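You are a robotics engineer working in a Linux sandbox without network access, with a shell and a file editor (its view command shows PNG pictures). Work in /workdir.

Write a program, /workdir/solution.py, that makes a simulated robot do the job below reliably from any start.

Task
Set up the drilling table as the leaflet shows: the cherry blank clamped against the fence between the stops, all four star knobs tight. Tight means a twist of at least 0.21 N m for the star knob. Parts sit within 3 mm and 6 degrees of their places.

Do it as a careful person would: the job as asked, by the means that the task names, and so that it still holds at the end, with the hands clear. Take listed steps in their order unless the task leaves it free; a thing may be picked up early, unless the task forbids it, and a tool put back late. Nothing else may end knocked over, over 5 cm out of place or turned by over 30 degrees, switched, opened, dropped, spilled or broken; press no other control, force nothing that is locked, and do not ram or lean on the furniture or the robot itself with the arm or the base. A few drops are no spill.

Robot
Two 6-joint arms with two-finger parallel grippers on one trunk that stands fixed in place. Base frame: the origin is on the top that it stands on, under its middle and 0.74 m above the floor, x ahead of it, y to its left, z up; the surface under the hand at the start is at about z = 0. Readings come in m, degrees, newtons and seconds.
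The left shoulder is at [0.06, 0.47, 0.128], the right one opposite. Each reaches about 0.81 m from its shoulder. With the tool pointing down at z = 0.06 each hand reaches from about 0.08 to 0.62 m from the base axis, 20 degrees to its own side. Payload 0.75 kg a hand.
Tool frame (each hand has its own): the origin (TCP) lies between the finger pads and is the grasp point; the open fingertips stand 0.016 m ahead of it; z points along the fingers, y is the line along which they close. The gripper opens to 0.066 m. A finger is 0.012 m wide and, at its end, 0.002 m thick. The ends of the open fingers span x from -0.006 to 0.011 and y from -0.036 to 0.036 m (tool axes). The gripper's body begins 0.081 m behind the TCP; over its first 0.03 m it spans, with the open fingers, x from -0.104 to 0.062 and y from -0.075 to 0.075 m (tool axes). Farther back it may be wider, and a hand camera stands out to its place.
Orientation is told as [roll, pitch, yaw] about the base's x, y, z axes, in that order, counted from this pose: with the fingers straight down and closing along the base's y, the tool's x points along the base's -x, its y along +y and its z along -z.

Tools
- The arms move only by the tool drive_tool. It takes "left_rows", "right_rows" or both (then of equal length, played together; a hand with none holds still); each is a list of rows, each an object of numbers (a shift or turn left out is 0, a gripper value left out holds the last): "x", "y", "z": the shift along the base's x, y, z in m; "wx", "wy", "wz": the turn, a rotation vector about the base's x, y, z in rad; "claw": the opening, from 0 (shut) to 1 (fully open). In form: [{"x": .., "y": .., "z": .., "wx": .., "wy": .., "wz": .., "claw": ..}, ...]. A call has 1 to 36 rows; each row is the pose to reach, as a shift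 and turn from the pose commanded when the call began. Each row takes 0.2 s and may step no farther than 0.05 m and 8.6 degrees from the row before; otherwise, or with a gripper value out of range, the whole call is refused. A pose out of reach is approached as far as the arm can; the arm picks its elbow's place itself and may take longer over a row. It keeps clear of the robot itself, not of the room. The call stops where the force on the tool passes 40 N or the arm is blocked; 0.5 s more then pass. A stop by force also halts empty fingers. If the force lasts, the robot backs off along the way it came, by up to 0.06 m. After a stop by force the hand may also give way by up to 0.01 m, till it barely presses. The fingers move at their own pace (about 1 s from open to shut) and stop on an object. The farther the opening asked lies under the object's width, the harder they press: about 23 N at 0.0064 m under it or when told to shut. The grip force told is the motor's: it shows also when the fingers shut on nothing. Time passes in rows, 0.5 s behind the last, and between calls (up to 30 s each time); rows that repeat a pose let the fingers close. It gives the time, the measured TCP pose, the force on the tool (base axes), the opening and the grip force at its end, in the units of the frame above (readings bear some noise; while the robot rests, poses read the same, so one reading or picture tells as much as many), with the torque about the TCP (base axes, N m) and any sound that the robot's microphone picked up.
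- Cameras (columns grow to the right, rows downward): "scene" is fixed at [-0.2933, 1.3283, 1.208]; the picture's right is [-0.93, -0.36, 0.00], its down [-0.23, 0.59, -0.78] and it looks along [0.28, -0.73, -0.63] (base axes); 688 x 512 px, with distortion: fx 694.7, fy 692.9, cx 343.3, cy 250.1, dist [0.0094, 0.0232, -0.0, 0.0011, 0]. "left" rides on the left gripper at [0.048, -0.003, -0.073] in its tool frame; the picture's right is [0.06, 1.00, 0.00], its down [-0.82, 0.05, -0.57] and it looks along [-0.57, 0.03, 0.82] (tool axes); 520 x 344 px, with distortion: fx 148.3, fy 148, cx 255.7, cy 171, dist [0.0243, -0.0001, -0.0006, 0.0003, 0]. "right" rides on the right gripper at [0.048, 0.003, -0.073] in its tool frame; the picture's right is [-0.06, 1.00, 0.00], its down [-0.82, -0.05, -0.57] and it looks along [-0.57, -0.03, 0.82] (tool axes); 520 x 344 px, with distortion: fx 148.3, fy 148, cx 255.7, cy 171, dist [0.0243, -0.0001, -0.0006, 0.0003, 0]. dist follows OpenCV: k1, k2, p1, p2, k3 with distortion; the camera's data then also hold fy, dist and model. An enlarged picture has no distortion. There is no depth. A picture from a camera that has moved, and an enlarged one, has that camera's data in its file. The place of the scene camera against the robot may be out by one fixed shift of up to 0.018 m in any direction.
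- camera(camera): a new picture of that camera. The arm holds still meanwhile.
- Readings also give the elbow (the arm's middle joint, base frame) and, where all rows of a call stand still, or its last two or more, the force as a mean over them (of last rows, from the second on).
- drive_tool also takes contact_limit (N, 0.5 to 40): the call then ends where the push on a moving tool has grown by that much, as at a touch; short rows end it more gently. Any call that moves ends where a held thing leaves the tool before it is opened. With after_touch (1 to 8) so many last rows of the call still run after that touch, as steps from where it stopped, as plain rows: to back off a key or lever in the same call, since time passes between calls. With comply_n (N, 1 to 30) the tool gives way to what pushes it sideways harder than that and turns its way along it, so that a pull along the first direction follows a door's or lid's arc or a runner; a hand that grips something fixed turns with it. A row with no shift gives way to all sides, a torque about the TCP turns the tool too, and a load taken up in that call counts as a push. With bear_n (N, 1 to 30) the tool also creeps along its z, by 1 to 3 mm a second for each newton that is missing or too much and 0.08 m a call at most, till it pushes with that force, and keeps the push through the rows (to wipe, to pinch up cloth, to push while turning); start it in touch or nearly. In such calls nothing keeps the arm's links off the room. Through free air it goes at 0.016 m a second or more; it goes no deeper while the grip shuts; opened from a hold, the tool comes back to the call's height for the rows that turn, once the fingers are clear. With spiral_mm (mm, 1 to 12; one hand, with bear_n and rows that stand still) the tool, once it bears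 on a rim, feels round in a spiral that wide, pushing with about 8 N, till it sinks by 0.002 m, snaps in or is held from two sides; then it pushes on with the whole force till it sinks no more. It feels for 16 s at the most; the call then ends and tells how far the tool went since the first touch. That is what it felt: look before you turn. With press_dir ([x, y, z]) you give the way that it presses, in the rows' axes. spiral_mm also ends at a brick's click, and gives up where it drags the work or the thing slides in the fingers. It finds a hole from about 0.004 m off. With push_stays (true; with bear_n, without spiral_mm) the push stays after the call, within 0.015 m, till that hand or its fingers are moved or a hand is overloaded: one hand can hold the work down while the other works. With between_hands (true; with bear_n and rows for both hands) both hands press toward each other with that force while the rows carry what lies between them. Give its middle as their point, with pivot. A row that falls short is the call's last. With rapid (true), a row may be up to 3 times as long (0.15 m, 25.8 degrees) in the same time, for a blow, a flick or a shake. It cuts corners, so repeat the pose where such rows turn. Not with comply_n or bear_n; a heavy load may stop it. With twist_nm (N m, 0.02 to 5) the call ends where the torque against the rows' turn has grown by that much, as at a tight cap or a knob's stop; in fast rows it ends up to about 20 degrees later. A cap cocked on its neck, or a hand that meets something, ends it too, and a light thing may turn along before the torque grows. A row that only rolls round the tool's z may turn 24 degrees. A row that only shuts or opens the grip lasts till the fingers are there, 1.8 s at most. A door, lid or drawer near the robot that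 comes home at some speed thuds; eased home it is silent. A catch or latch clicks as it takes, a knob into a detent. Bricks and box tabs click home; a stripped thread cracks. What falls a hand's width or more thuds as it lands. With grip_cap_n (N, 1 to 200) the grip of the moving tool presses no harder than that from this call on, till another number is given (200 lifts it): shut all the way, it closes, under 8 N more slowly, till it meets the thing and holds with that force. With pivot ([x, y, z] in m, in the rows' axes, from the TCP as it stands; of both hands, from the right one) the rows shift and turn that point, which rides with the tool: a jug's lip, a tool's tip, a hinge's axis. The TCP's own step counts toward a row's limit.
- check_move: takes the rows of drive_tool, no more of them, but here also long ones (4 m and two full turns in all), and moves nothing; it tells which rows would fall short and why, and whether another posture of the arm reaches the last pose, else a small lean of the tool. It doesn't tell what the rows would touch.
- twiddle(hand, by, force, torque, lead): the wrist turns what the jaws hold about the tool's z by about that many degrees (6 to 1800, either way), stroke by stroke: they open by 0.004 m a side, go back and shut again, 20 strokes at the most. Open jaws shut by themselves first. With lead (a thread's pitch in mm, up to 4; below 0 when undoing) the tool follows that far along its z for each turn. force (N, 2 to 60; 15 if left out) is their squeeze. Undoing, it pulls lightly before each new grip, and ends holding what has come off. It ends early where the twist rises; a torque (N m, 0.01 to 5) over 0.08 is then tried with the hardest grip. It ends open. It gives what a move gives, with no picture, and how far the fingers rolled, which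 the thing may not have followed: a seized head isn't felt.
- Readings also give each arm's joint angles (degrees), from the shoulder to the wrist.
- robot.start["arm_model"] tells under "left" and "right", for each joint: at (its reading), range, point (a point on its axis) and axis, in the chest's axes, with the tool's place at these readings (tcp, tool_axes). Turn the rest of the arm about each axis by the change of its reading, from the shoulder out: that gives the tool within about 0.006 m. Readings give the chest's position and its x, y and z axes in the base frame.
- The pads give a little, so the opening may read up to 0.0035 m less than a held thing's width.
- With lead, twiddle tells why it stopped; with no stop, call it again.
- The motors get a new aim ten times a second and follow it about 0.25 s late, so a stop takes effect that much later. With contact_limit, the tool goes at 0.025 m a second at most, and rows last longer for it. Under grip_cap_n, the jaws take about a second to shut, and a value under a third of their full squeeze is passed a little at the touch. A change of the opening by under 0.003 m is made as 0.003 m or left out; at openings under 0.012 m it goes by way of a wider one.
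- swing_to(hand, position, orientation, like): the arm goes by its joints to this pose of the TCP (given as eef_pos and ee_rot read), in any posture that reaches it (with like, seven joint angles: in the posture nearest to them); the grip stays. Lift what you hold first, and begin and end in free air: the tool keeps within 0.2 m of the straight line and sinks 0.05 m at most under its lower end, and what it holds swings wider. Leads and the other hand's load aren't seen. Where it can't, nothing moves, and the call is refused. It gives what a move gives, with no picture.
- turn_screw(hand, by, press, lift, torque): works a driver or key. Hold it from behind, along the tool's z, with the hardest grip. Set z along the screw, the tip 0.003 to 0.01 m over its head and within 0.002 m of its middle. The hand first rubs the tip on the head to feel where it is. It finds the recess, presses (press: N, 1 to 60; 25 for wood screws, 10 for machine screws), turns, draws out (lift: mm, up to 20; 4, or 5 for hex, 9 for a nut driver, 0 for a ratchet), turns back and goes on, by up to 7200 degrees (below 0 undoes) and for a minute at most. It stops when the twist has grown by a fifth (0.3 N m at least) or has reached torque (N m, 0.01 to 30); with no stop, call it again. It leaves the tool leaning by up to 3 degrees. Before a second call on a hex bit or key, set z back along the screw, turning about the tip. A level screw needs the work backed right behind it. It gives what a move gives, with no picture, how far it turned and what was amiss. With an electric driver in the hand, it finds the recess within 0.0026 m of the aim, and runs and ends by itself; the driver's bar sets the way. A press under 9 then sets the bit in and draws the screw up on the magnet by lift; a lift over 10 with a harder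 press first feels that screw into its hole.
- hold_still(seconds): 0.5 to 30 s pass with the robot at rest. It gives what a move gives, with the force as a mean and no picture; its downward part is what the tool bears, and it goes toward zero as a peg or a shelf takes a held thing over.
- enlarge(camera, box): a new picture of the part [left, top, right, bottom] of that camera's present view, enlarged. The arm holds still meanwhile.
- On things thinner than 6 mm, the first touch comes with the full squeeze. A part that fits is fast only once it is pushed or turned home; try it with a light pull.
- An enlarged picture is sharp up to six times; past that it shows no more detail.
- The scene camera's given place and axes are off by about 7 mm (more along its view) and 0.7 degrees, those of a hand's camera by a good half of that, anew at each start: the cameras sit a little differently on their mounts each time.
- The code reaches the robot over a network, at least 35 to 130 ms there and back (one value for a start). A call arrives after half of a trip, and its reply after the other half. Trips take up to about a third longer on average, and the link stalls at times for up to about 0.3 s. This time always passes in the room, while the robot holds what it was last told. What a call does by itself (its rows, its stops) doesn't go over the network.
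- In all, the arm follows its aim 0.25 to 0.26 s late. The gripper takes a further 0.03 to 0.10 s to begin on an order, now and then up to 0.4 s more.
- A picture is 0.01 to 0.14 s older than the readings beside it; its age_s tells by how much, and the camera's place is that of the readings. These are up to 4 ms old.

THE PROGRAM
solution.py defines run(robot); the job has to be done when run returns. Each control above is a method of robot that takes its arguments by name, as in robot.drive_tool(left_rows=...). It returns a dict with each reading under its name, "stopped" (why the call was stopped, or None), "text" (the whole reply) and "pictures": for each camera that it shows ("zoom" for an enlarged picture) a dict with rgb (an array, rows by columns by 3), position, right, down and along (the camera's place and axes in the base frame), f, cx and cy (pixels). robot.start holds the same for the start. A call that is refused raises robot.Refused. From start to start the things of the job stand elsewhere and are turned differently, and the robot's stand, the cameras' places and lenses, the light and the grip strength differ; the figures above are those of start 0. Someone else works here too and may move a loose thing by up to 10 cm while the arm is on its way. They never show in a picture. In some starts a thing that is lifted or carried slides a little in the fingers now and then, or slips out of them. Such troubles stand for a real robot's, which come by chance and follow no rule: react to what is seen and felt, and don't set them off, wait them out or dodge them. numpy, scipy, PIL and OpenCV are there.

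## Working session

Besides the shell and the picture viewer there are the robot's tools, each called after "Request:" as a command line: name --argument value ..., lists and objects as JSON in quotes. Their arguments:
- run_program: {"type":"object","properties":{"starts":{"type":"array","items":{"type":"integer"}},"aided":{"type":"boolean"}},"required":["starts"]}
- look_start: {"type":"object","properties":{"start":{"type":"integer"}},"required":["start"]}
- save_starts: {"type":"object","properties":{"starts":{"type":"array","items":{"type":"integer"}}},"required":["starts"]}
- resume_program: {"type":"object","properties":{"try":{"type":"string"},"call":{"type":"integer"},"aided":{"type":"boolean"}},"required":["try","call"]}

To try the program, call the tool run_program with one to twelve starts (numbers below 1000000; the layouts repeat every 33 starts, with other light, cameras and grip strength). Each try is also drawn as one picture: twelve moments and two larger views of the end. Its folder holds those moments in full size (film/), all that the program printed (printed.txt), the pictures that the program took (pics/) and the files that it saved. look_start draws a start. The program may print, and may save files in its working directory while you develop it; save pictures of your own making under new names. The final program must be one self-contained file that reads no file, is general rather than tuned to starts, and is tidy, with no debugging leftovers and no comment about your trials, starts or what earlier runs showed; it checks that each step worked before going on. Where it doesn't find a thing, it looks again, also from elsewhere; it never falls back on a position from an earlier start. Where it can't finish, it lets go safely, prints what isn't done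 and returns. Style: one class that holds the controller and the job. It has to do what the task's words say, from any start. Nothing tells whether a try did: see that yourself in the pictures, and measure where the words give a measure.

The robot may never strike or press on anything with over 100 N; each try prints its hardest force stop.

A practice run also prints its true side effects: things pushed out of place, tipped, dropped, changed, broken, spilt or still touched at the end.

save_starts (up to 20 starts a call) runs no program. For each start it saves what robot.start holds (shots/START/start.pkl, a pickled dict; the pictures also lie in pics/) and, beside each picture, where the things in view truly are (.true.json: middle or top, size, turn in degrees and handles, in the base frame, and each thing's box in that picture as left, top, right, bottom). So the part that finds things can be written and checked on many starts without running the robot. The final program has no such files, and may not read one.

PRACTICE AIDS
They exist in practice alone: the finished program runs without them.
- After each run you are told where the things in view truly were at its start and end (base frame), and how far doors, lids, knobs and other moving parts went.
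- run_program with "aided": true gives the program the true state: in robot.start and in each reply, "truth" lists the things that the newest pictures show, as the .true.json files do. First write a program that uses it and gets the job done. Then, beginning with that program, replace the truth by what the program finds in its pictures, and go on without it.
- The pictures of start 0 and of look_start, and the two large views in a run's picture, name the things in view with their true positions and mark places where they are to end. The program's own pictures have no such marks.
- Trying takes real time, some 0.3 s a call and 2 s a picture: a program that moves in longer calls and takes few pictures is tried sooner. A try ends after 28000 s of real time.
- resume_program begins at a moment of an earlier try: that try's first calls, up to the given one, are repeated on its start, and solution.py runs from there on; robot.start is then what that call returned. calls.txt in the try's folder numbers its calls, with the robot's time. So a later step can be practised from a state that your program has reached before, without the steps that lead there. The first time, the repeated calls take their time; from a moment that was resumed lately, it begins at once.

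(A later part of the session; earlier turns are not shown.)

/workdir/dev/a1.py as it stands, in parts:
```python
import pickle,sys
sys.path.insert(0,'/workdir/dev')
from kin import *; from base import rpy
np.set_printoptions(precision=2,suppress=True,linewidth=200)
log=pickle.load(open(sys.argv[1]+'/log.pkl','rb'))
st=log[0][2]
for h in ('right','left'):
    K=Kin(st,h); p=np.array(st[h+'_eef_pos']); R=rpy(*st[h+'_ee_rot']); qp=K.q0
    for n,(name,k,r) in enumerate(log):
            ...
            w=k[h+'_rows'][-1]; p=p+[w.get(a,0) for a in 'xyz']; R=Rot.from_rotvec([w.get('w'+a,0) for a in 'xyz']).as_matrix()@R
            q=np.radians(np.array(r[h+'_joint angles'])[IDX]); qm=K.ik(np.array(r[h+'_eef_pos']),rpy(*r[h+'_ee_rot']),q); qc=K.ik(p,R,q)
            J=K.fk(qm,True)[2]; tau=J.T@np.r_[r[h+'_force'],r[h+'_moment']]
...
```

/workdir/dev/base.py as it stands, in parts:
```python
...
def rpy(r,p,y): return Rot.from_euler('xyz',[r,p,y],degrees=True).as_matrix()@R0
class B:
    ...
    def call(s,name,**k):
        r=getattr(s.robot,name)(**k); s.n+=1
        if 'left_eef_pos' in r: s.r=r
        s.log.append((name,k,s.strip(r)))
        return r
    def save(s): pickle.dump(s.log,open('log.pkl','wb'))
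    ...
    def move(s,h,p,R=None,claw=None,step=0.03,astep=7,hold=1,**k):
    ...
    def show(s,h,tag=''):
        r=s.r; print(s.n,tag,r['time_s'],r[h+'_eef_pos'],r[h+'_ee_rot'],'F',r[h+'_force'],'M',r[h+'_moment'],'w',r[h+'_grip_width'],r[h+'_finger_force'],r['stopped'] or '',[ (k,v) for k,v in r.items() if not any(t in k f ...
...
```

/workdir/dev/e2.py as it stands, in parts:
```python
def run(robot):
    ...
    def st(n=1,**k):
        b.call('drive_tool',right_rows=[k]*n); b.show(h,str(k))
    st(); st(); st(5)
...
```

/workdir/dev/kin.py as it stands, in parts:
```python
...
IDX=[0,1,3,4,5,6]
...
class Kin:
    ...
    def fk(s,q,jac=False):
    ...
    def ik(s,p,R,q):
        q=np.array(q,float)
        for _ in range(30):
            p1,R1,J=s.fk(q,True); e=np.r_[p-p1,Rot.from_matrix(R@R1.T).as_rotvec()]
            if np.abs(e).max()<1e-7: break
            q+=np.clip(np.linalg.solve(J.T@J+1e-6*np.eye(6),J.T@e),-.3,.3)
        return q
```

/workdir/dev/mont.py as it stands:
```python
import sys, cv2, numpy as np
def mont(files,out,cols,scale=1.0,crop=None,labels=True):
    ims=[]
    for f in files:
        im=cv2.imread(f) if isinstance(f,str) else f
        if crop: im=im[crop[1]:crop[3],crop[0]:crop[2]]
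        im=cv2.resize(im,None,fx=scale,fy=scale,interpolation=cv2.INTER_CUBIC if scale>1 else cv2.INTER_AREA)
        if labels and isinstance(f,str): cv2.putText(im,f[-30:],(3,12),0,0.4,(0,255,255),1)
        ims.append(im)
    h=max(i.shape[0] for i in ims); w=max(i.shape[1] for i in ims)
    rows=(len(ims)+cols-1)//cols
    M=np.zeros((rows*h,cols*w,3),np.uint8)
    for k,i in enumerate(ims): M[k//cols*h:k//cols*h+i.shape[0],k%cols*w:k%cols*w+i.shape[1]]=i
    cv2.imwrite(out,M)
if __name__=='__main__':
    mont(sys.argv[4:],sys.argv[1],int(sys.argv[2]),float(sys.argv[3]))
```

```bash
cd /workdir; cat > dev/a2.py <<'E'
import pickle,sys
sys.path.insert(0,'/workdir/dev')
from kin import *; from base import rpy
import cv2
np.set_printoptions(precision=2,suppress=True,linewidth=200)
log=pickle.load(open(sys.argv[1]+'/log.pkl','rb'))
st=log[0][2]
h='right'
K=Kin(st,h); p=np.array(st[h+'_eef_pos']); R=rpy(*st[h+'_ee_rot']); qp=K.q0
D=[]
for n,(name,k,r) in enumerate(log):
    if name=='drive_tool' and h+'_rows' in k:
        w=k[h+'_rows'][-1]; p=p+[w.get(a,0) for a in 'xyz']; R=Rot.from_rotvec([w.get('w'+a,0) for a in 'xyz']).as_matrix()@R
        q=np.radians(np.array(r[h+'_joint angles'])[IDX]); qm=K.ik(np.array(r[h+'_eef_pos']),rpy(*r[h+'_ee_rot']),q); qc=K.ik(p,R,q)
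        J=K.fk(qm,True)[2]; tau=J.T@np.r_[r[h+'_force'],r[h+'_moment']]
        D.append(np.r_[np.degrees(qc),np.degrees(qm),tau])
        if n<32 or 54<n<80: print(n,'qm',np.degrees(qm),'c-m',np.degrees(qc-qm),'tau',tau[:3])
D=np.array(D)
im=np.full((6*160,1400,3),255,np.uint8)
for j in range(6):
    lo=min(D[:,j].min(),D[:,6+j].min()); hi=max(D[:,j].max(),D[:,6+j].max())
    for c,col in ((j,(0,0,255)),(6+j,(255,0,0))):
        pts=np.c_[np.arange(len(D))*12+10,j*160+150-(D[:,c]-lo)/(hi-lo)*140].astype(np.int32)
        cv2.polylines(im,[pts],False,col,1,cv2.LINE_AA)
    cv2.putText(im,f'j{j} range {hi-lo:.2f}',(5,j*160+15),0,0.5,(0,0,0))
cv2.imwrite('v/m1.png',im)
E
python3 dev/a2.py runs/006_start0
```

```text
2 qm [ 52.08  46.36  33.11   0.14 100.76  52.05] c-m [ 0.23  2.07 -4.49 -0.1   2.22  0.21] tau [-0.46  3.81  6.1 ]
3 qm [ 52.11  46.31  33.2    0.05 100.67  52.07] c-m [ 0.19  2.13 -4.58 -0.02  2.32  0.19] tau [-0.51  3.86  5.91]
4 qm [ 52.1   46.22  33.35   0.12 100.53  51.96] c-m [ 0.21  2.21 -4.72 -0.08  2.45  0.3 ] tau [-0.16  2.63  4.89]
5 qm [ 52.11  46.31  33.16   0.12 100.63  51.98] c-m [ 0.2   2.13 -4.54 -0.08  2.36  0.28] tau [-0.3   2.57  4.49]
7 qm [ 52.14  46.83  32.31   0.14 101.09  52.02] c-m [-0.    2.38 -5.18 -0.1   2.6   0.08] tau [-0.15  3.71  5.9 ]
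8 qm [ 52.19  47.68  30.63   0.05 101.86  52.05] c-m [-0.22  2.39 -5.14 -0.02  2.61 -0.12] tau [0.41 3.02 5.46]
9 qm [ 52.05  48.42  29.28   0.05 102.48  52.01] c-m [-0.23  2.62 -5.66 -0.02  2.9  -0.24] tau [0.04 3.9  5.79]
10 qm [ 51.88  49.46  27.4    0.14 103.38  51.86] c-m [-0.22  2.72 -6.   -0.1   3.08 -0.24] tau [0.41 3.17 5.32]
11 qm [ 51.71  50.33  25.66   0.13 104.25  51.59] c-m [-0.22  3.31 -7.13 -0.1   3.61 -0.14] tau [0.34 3.25 5.05]
12 qm [ 51.63  51.68  22.79   0.12 105.63  51.51] c-m [-0.29  4.76 -9.83 -0.08  5.   -0.21] tau [0.49 2.46 4.15]
13 qm [ 51.42  53.12  20.05   0.12 106.92  51.3 ] c-m [-0.24  0.21 -0.97 -0.08  0.7  -0.16] tau [-0.04  1.58  3.05]
14 qm [ 51.28  54.15  18.1    0.14 107.98  51.17] c-m [ -0.25   7.1  -16.45  -0.1    9.14  -0.18] tau [0.26 1.58 2.6 ]
15 qm [ 51.27  53.76  18.93   0.14 107.56  51.16] c-m [ -0.09   7.23 -15.4   -0.1    7.97  -0.02] tau [ 0.21 -0.45  0.06]
16 qm [ 51.27  52.94  21.01   0.08 106.51  51.14] c-m [ 0.07  3.5  -8.04 -0.05  4.12  0.16] tau [-0.33 -1.95 -2.28]
17 qm [ 51.34  52.46  23.     0.07 105.5   51.2 ] c-m [ 0.16  1.18 -4.46 -0.03  2.36  0.25] tau [ 0.01 -2.23 -3.07]
18 qm [ 51.51  52.01  24.89   0.05 104.56  51.36] c-m [ 0.15  0.17 -3.49 -0.02  1.89  0.25] tau [-0.45 -2.46 -4.21]
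19 qm [ 51.64  51.77  26.31   0.04 103.89  51.48] c-m [ 0.18 -0.73 -2.69 -0.01  1.49  0.29] tau [-0.28 -2.15 -4.85]
20 qm [ 51.81  51.09  27.86   0.07 103.15  51.75] c-m [ 0.17 -1.02 -2.37 -0.03  1.33  0.18] tau [-0.24 -2.51 -5.48]
21 qm [ 51.92  49.93  29.93   0.06 102.1   51.86] c-m [ 0.22 -0.72 -2.79 -0.02  1.59  0.23] tau [-0.71 -2.38 -5.61]
22 qm [ 52.19  49.72  30.31   0.08 102.07  52.14] c-m [ 0.11 -1.29 -1.69 -0.05  0.91  0.12] tau [-0.56 -3.12 -5.89]
23 qm [ 52.3   49.    31.69   0.09 101.4   52.24] c-m [ 0.17 -1.29 -1.71 -0.05  0.93  0.18] tau [ 0.39 -2.89 -5.98]
24 qm [ 52.43  48.32  32.91   0.09 100.87  52.38] c-m [ 0.2  -1.27 -1.66 -0.06  0.87  0.21] tau [ 0.23 -2.78 -6.05]
25 qm [ 52.67  47.56  34.17   0.08 100.23  52.51] c-m [ 0.13 -1.15 -1.72 -0.04  0.95  0.24] tau [-0.13 -2.38 -5.84]
26 qm [52.83 46.92 35.48  0.08 99.56 52.67] c-m [ 0.14 -1.11 -1.91 -0.05  1.1   0.25] tau [ 0.12 -2.51 -5.84]
27 qm [52.85 46.98 35.33  0.08 99.65 52.69] c-m [-0.05 -0.57 -2.89 -0.05  1.54  0.06] tau [-0.09  0.21 -2.02]
28 qm [ 52.82  47.18  34.77   0.08 100.    52.66] c-m [-0.19 -0.14 -3.52 -0.05  1.74 -0.08] tau [0.31 3.7  3.29]
29 qm [ 52.72  47.22  33.52   0.07 100.58  52.58] c-m [-0.26  0.5  -3.53 -0.03  1.76 -0.15] tau [0.2  4.11 4.59]
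30 qm [ 52.48  47.46  32.36   0.09 101.14  52.34] c-m [-0.18  0.97 -3.73 -0.05  1.84 -0.08] tau [-0.17  3.53  4.67]
31 qm [ 52.48  47.61  30.77   0.06 101.8   52.34] c-m [-0.05  1.85 -4.1  -0.02  2.11  0.04] tau [0.28 2.85 5.34]
55 qm [ 52.07  46.08  33.19   0.04 100.77  52.02] c-m [ 0.23  2.65 -5.52  0.    2.87  0.23] tau [0.05 4.14 6.12]
56 qm [ 52.08  46.34  32.32   0.04 101.37  52.04] c-m [ 0.22  2.72 -5.68  0.    2.96  0.22] tau [-0.01  3.68  5.93]
57 qm [ 52.09  46.41  32.13   0.04 101.49  52.04] c-m [ 0.21  3.01 -6.59  0.    3.58  0.22] tau [-0.03  1.23  2.4 ]
58 qm [ 52.08  46.39  31.52   0.04 102.12  52.04] c-m [ 0.22  3.45 -7.18  0.    3.73  0.22] tau [0.27 3.24 5.51]
59 qm [ 52.08  46.71  30.42   0.04 102.91  52.04] c-m [ 0.22  3.63 -7.42  0.    3.8   0.22] tau [-0.28  3.8   5.8 ]
60 qm [ 52.09  46.58  30.63   0.04 102.83  52.04] c-m [ 0.22  4.33 -9.15  0.    4.82  0.22] tau [-0.3   2.13  3.36]
61 qm [ 52.08  47.65  27.88   0.04 104.51  52.04] c-m [ 0.22  3.98 -8.2   0.    4.22  0.22] tau [0.12 3.59 5.47]
62 qm [ 52.07  47.62  27.64   0.04 104.78  52.03] c-m [  0.23   4.99 -10.3    0.     5.3    0.23] tau [-0.88  3.5   5.52]
63 qm [ 52.09  47.46  27.97   0.02 104.46  52.04] c-m [ 0.21  4.17 -8.3   0.02  4.27  0.22] tau [ 0.08 -1.98 -1.32]
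64 qm [ 52.1   47.41  28.78   0.1  103.77  52.07] c-m [ 0.2   3.5  -7.3  -0.06  3.88  0.19] tau [ 0.   -2.74 -2.89]
65 qm [ 52.1   47.48  28.79   0.1  103.69  52.07] c-m [ 0.21  2.86 -5.79 -0.06  3.01  0.19] tau [-0.3  -2.58 -2.35]
66 qm [ 52.13  47.19  29.98   0.04 102.87  52.09] c-m [ 0.17  2.65 -5.64  0.    2.99  0.17] tau [-0.28 -3.23 -3.42]
67 qm [ 52.12  47.2   30.62   0.06 102.35  52.08] c-m [ 0.18  2.23 -5.08 -0.02  2.72  0.18] tau [-0.58 -2.4  -3.15]
68 qm [ 52.11  47.09  32.44   0.06 101.29  52.06] c-m [ 0.2   1.97 -5.79 -0.03  3.04  0.2 ] tau [ 0.02 -2.77 -4.21]
69 qm [ 52.12  46.92  33.15   0.06 100.75  52.08] c-m [ 0.18  1.81 -5.48 -0.03  2.89  0.18] tau [-0.35 -2.66 -4.38]
70 qm [ 52.14  46.93  33.77   0.08 100.26  52.09] c-m [ 0.17  1.5  -5.14 -0.04  2.72  0.16] tau [ 0.13 -0.34 -0.85]
71 qm [52.15 46.8  34.87  0.04 99.51 52.  ] c-m [ 0.15  1.37 -5.35  0.    2.84  0.26] tau [-0.36 -2.6  -5.12]
72 qm [52.15 46.86 34.78  0.04 99.54 52.  ] c-m [ 0.15  1.07 -4.4   0.    2.2   0.26] tau [ 0.17 -1.5  -2.63]
73 qm [52.11 46.68 35.34  0.08 98.94 51.97] c-m [ 0.19  1.02 -4.16 -0.04  2.21  0.29] tau [ 0.   -2.71 -4.76]
74 qm [52.15 46.87 35.79  0.04 98.52 51.99] c-m [ 0.16  0.63 -3.84  0.    2.07  0.26] tau [-0.32 -2.89 -5.29]
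75 qm [52.15 46.81 35.91  0.04 98.46 51.99] c-m [ 0.16  0.89 -4.72  0.    2.69  0.26] tau [-0.49  0.52 -0.53]
76 qm [52.12 46.7  36.09  0.09 98.8  51.97] c-m [ 0.18  1.22 -5.72 -0.05  2.94  0.29] tau [0.34 3.22 3.12]
77 qm [52.16 46.74 35.62  0.01 99.18 52.1 ] c-m [ 0.14  1.43 -6.1   0.03  3.17  0.15] tau [0.73 3.7  3.67]
78 qm [52.15 46.86 34.85  0.07 99.75 52.1 ] c-m [ 0.15  1.57 -6.23 -0.04  3.23  0.15] tau [-0.06  3.89  4.19]
79 qm [52.15 46.7  34.74  0.22 99.5  52.03] c-m [ 0.02  0.81 -4.37  0.17  2.2   0.17] tau [-0.33 -2.78 -4.94]
```

View /workdir/v/m1.png

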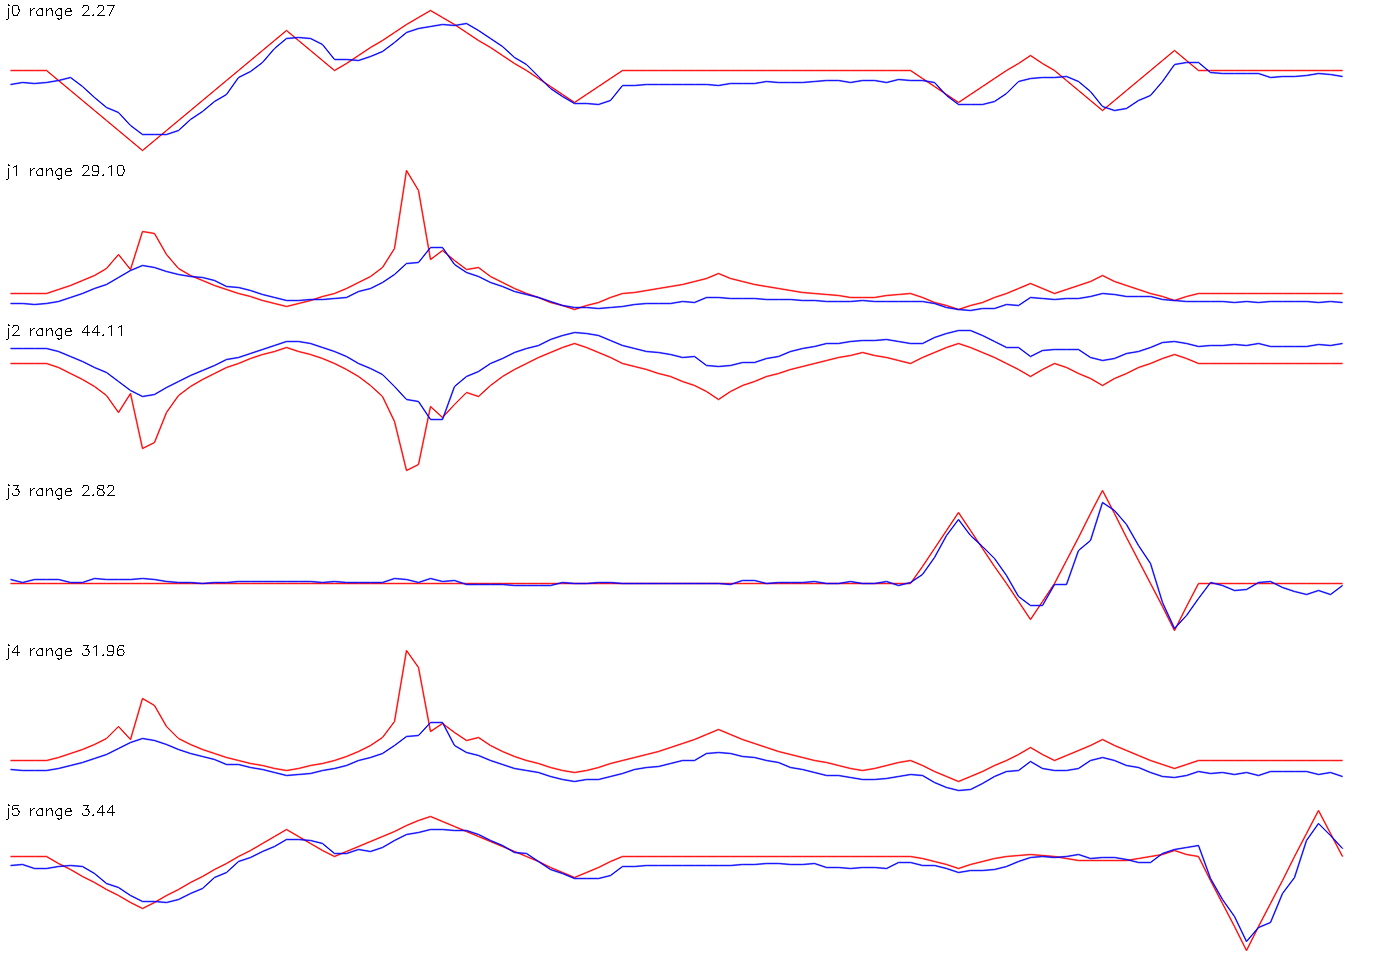

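```bash
cd /workdir; cat > dev/u.py <<'E'
import json,numpy as np,cv2,glob,pickle
np.set_printoptions(precision=4,suppress=True,linewidth=200)
def load(path):
    p=json.load(open(path[:-4]+'.json'))
    for k in ('position','right','down','along','dist'):
        if k in p: p[k]=np.array(p[k],float)
    p['rgb']=cv2.imread(path)[:,:,::-1].copy(); return p
def back(p,u,v,z):
    d=p['along']+p['right']*(u-p['cx'])/p['f']+p['down']*(v-p['cy'])/p.get('fy',p['f'])
    return p['position']+d*(z-p['position'][2])/d[2]
E
python3 - <<'E'
import sys; sys.path.insert(0,'dev')
from u import *
p=load('runs/003_start0/pics/002_zoom.png')
f=lambda u,v,z: back(p,(u-894)/1.3,v/1.3,z)
for T in (0.024,):
    a=f(1046,467,T); b=f(1447,578,T); print(a,b,np.linalg.norm(a-b), f(1051,508,0),f(1450,618,0))
    off=np.array([0.505,0.23,T])-a
    for n,(u,v,z) in dict(s1=(1202,277,.088),s2=(1409,345,.088),s3=(1328,124,.088),t1=(1136,357,T),t2=(1153,336,T),t3=(1262,201,T),t4=(1277,182,T),p1=(1287,327,T),p2=(1338,262,T),p3=(1368,266,T),p4=(1378,250,T),p5=(1422,261,T),p6=(1432,283,T),p7=(1298,353,T),p8=(1344,366,T)).items(): print(n,f(u,v,z)+off-[.395,.06,0])
E
cat > dev/e3.py <<'E'
def run(robot):
    b=B(robot)
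    h='left'
    b.move(h,[0.40,0.26,0.15],rpy(0,0,0),claw=0)
    b.move(h,[0.42,0.255,0.035],rpy(0,0,0),claw=0,step=0.01); b.show(h)
    b.call('camera',camera='left')
    for i in range(6):
        b.call('drive_tool',left_rows=[dict(y=-0.004),dict(y=-0.008),dict(y=-0.008)]); b.show(h)
    b.call('camera',camera='left')
    b.call('drive_tool',left_rows=[dict(y=0.03),dict(y=0.03,z=0.04)]); b.show(h)
    b.save()
E
cat dev/base.py dev/e3.py > solution.py
```

```text
[0.5473 0.2214 0.024 ] [0.3231 0.2225 0.024 ] 0.22425188648129565 [0.5458 0.2254 0.    ] [0.3218 0.2253 0.    ]
s1 [0.0656 0.0742 0.088 ]
s2 [-0.0569  0.0854  0.088 ]
s3 [ 0.0663 -0.0673  0.088 ]
t1 [0.1108 0.0774 0.024 ]
t2 [0.111 0.059 0.024]
t3 [ 0.1128 -0.0663  0.024 ]
t4 [ 0.1133 -0.0848  0.024 ]
p1 [0.0485 0.027  0.024 ]
p2 [ 0.0487 -0.0325  0.024 ]
p3 [ 0.0319 -0.0352  0.024 ]
p4 [ 0.0332 -0.0497  0.024 ]
p5 [ 0.0066 -0.0496  0.024 ]
p6 [-0.0068 -0.0343  0.024 ]
p7 [0.0331 0.0441 0.024 ]
p8 [0.0057 0.045  0.024 ]
```

Request:
run_program --starts '[0]' --aided true

```text
start 0: the program ran to its end; ended at 13 s after 11 calls; force stops 0; side effects: none; picture: runs/007_start0/film.png
truly, at the start (base frame, m): drilling table middle [0.395, 0.06, 0.044], turned -90.0 degrees; backer insert middle [0.453, 0.463, 0.009], turned -73.0 degrees; maple fence middle [0.224, 0.021, 0.029], turned -87.0 degrees; cherry rail blank middle [0.338, 0.324, 0.01], turned -5.0 degrees; stop block middle [0.535, 0.332, 0.029], turned 1.0 degrees; walnut riser middle [0.413, -0.427, 0.015], turned -55.0 degrees; hold-down arm middle [0.067, -0.151, 0.008], turned 15.0 degrees; stop block middle [0.276, 0.416, 0.029], turned 102.0 degrees; walnut riser middle [0.121, -0.045, 0.015], turned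 125.0 degrees; hold-down arm middle [0.134, -0.254, 0.008], turned -128.0 degrees; star knob middle [0.22, -0.263, 0.011], turned -108.0 degrees; star knob middle [0.202, -0.335, 0.011], turned -85.0 degrees; star knob middle [0.288, -0.281, 0.011], turned -71.0 degrees; star knob middle [0.346, -0.376, 0.011], turned -5.0 degrees; drilling table leaflet middle [0.67, -0.041, 0.133], turned -87.0 degrees
truly, at the end (base frame, m): drilling table middle [0.395, 0.06, 0.044], turned -90.0 degrees; backer insert middle [0.453, 0.463, 0.009], turned -73.0 degrees; maple fence middle [0.224, 0.021, 0.029], turned -87.0 degrees; cherry rail blank middle [0.338, 0.324, 0.01], turned -5.0 degrees; stop block middle [0.535, 0.332, 0.029], turned 1.0 degrees; walnut riser middle [0.413, -0.427, 0.015], turned -55.0 degrees; hold-down arm middle [0.067, -0.151, 0.008], turned 15.0 degrees; stop block middle [0.276, 0.416, 0.029], turned 102.0 degrees; walnut riser middle [0.121, -0.045, 0.015], turned 125.0 degrees; hold-down arm middle [0.134, -0.254, 0.008], turned -128.0 degrees; star knob middle [0.22, -0.263, 0.011], turned -108.0 degrees; star knob middle [0.202, -0.335, 0.011], turned -85.0 degrees; star knob middle [0.288, -0.281, 0.011], turned -71.0 degrees; star knob middle [0.346, -0.376, 0.011], turned -5.0 degrees; drilling table leaflet middle [0.67, -0.041, 0.133], turned -87.0 degrees
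2  5.2 [0.4202, 0.2545, 0.0498] [-1.6, -2.0, 0.2] F [2.1, -2.1, 4.6] M [0.1, 0.29, 0.04] w 0.0 18.1  []
4  6.4 [0.4177, 0.2517, 0.0453] [-1.3, -1.4, 0.1] F [-11.7, 8.4, -0.8] M [-0.22, -0.23, 0.02] w 0.0 18.1  []
5  7.6 [0.4182, 0.2432, 0.0447] [-1.2, -1.5, 0.1] F [-10.4, 8.4, -0.1] M [-0.17, -0.23, 0.0] w 0.0 18.3  []
6  8.8 [0.4182, 0.2356, 0.0449] [-1.2, -1.4, 0.1] F [-11.5, 8.6, -1.0] M [-0.2, -0.19, -0.01] w 0.0 18.0  []
7  10.0 [0.4183, 0.2273, 0.0446] [-1.2, -1.4, 0.1] F [-11.1, 8.4, 0.5] M [-0.22, -0.19, 0.03] w 0.0 18.4  []
8  11.2 [0.4206, 0.227, 0.044] [-0.4, -1.3, 0.6] F [-13.4, 16.3, 0.9] M [-0.13, -0.11, 0.03] w 0.0 17.4  []
9  12.3 [0.4225, 0.2265, 0.0437] [0.3, -1.2, 1.1] F [-14.9, 22.2, 2.2] M [-0.03, -0.09, 0.1] w 0.0 17.1  []
11  13.4 [0.4138, 0.241, 0.0651] [0.1, 0.3, 0.1] F [-2.0, 0.3, -7.3] M [-0.05, -0.24, -0.02] w 0.0 17.7  []
```

```bash
cd /workdir; python3 dev/mont.py v/m1.png 4 0.9 shots/{1,2,3,4,5,7,9,13,17,19,21,26,27,29,30,31}/pics/000_right.png; python3 - <<'E'
import json
for s in range(33):
    for x in json.load(open(f'/workdir/shots/{s}/pics/000_scene.true.json'))['things']:
        if 'riser' in x['name'] and x['foot_top_z']!=[0,0.03]: print(s,x)
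E
```

```text
3 {'name': 'walnut riser', 'centre': [0.364, -0.205, 0.017], 'size': [0.038, 0.04, 0.03], 'yaw': -8.0, 'tilt': 24, 'foot_top_z': [-0.005, 0.038]}
5 {'name': 'walnut riser', 'centre': [0.188, -0.181, 0.015], 'size': [0.038, 0.04, 0.03], 'yaw': 137.0, 'tilt': 19, 'foot_top_z': [-0.005, 0.036], 'box': [467, 240, 491, 262]}
13 {'name': 'walnut riser', 'centre': [0.373, -0.303, 0.016], 'size': [0.038, 0.04, 0.03], 'yaw': 21.0, 'tilt': 21, 'foot_top_z': [-0.005, 0.037], 'box': [404, 172, 425, 191]}
17 {'name': 'walnut riser', 'centre': [0.32, -0.18, 0.022], 'size': [0.038, 0.04, 0.03], 'yaw': -90.0, 'tilt': 0, 'foot_top_z': [0.007, 0.037], 'box': [326, 171, 347, 193]}
```

View /workdir/v/m1.png

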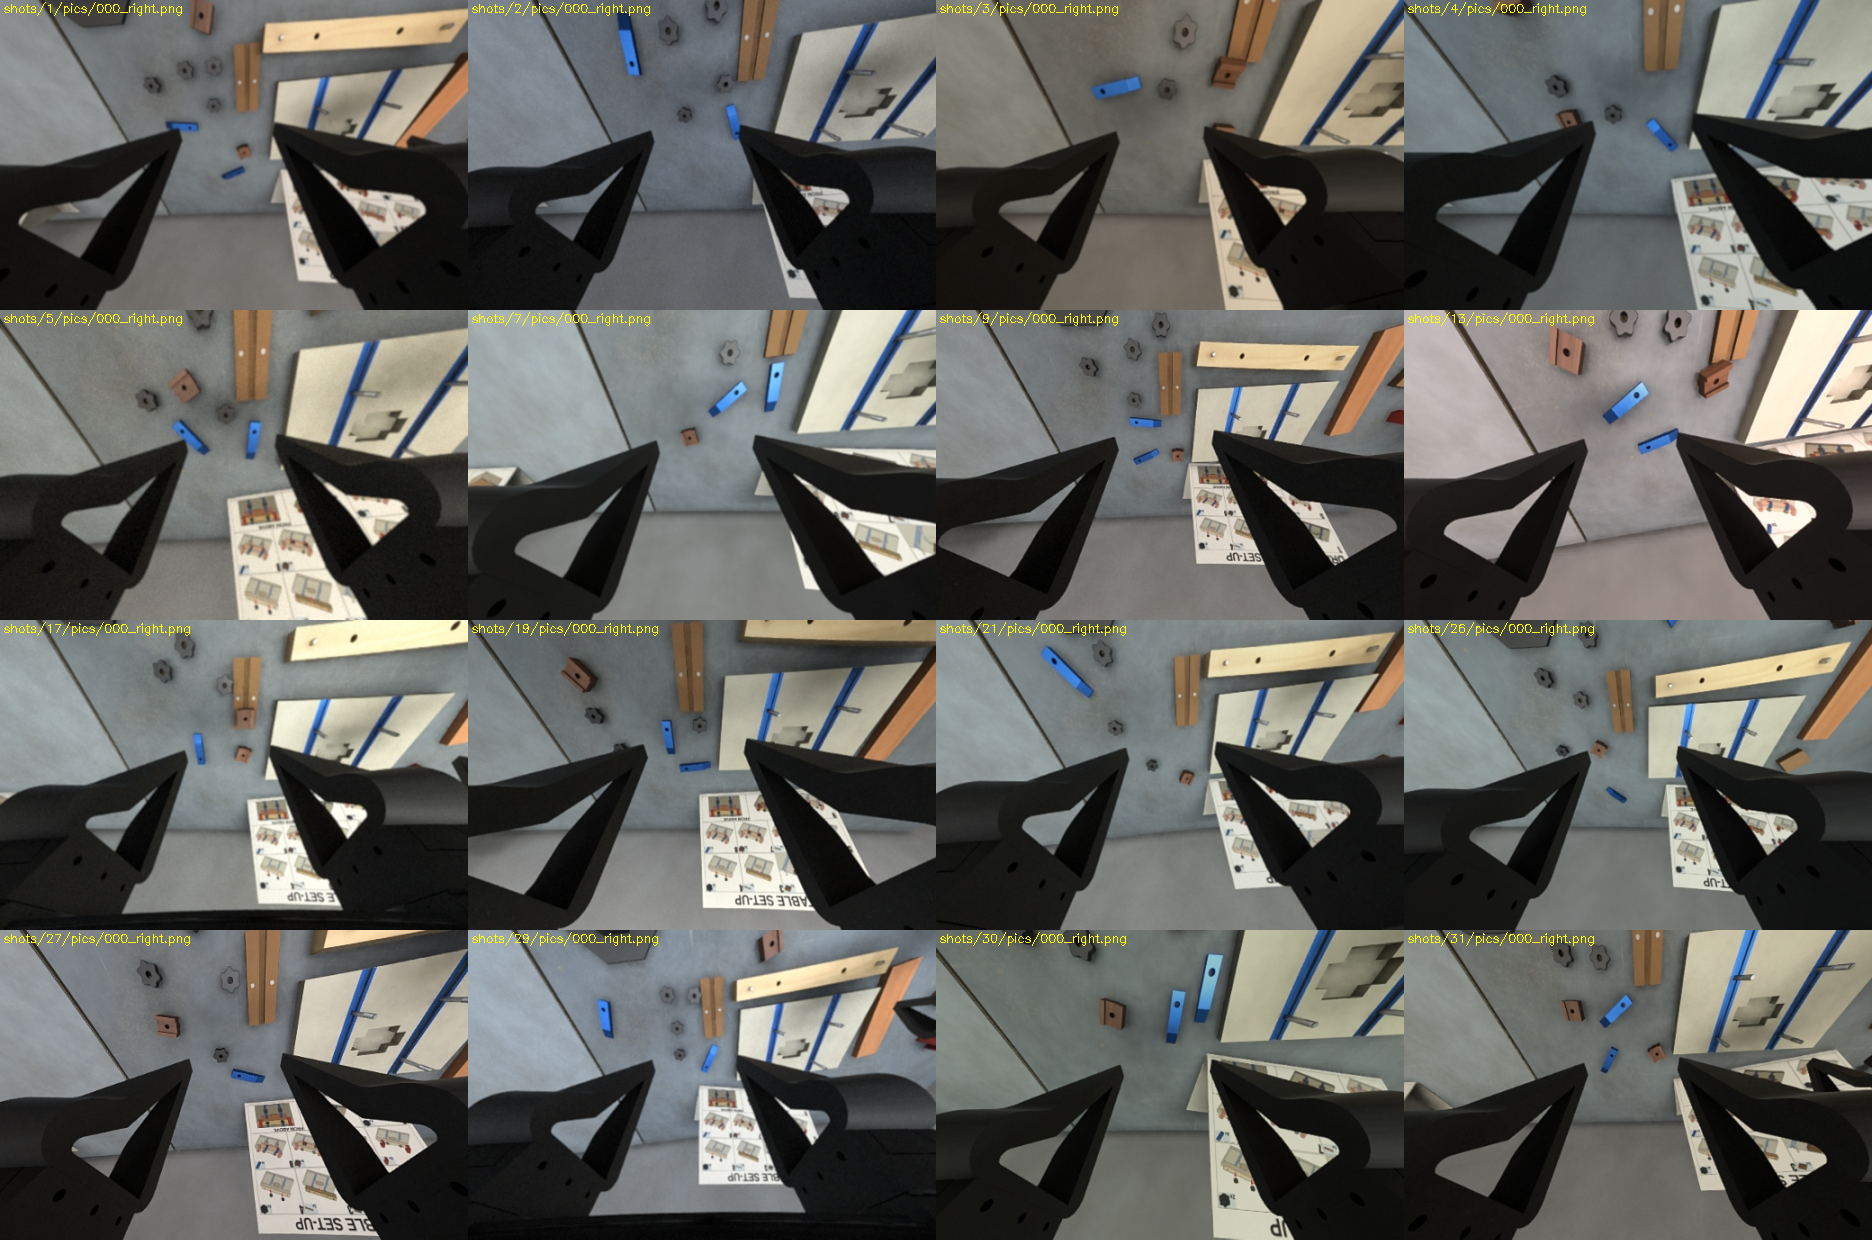

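```bash
cd /workdir; cat > dev/e4.py <<'E'
def run(robot):
    b=B(robot)
    rng=np.random.default_rng(1)
    T=[t for t in robot.start['truth'] if t['name']=='drilling table'][0]['centre'] if isinstance(robot.start['truth'],list) else None
    print(type(robot.start['truth']))
    T=np.array([T[0],T[1],0])
    for h,o,sg in (('left','right',1),('right','left',-1)):
        b.move(o,[0.25,-0.33*sg,0.25],rpy(0,0,0))
        H,W=robot.start['pictures'][h]['rgb'].shape[:2]
        b.call('enlarge',camera=h,box=[int(W*.3),int(H*.3),int(W*.7),int(H*.7)])
        sh=np.array([0.06,0.47*sg])
        n=0
        while n<22:
            p=T+[rng.uniform(-0.17,0.08),rng.uniform(-0.05,0.22)*sg,rng.uniform(0.13,0.2)]
            rad=p[:2]-sh; az=np.degrees(np.arctan2(rad[1],rad[0]))
            yaw=rng.choice([0,0,az,az,90,-90,180 if False else az*0.5])+rng.uniform(-15,15)
            tilt=rng.choice([0,0,15,30])
            R=Rot.from_rotvec(np.radians(tilt)*np.array([np.sin(np.radians(az)),-np.cos(np.radians(az)),0])).as_matrix()@rpy(0,0,yaw)
            w=p-0.2*R[:,2]-np.r_[sh,0.128]
            if np.linalg.norm(w)>0.585: continue
            v=T-p+[0,0,-0.07]; look=R@np.array([-0.35,0,0.93])
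            if v@look/np.linalg.norm(v)<0.75: continue
            n+=1
            b.move(h,p+[0,0,0.0],R,step=0.04); b.show(h)
            b.call('camera',camera=h)
        p=T+[-0.08,0.1*sg,0.14]
        b.move(h,p,rpy(0,0,0))
        for d in ([0.02,0,0],[-0.02,0,0],[0,0.02,0],[0,-0.02,0],[0,0,0.02],[0,0,-0.02]):
            b.call('drive_tool',**{h+'_rows':[dict(zip('xyz',d))]*2+[{},{}]}); b.show(h,str(d))
            b.call('camera',camera=h)
        for wz in (0.14,-0.14):
            b.call('drive_tool',**{h+'_rows':[dict(wz=wz)]*2+[{},{}]}); b.show(h,str(wz))
            b.call('camera',camera=h)
        for c in (0.7,0.45,0.0,1.0):
            b.call('drive_tool',**{h+'_rows':[dict(claw=c)]*4}); b.show(h,'claw')
            b.call('enlarge',camera=h,box=[int(W*.3),int(H*.3),int(W*.7),int(H*.7)])
            b.call('camera',camera=h)
    b.save()
E
cat dev/base.py dev/e4.py > solution.py
```

```text
(no output)
```

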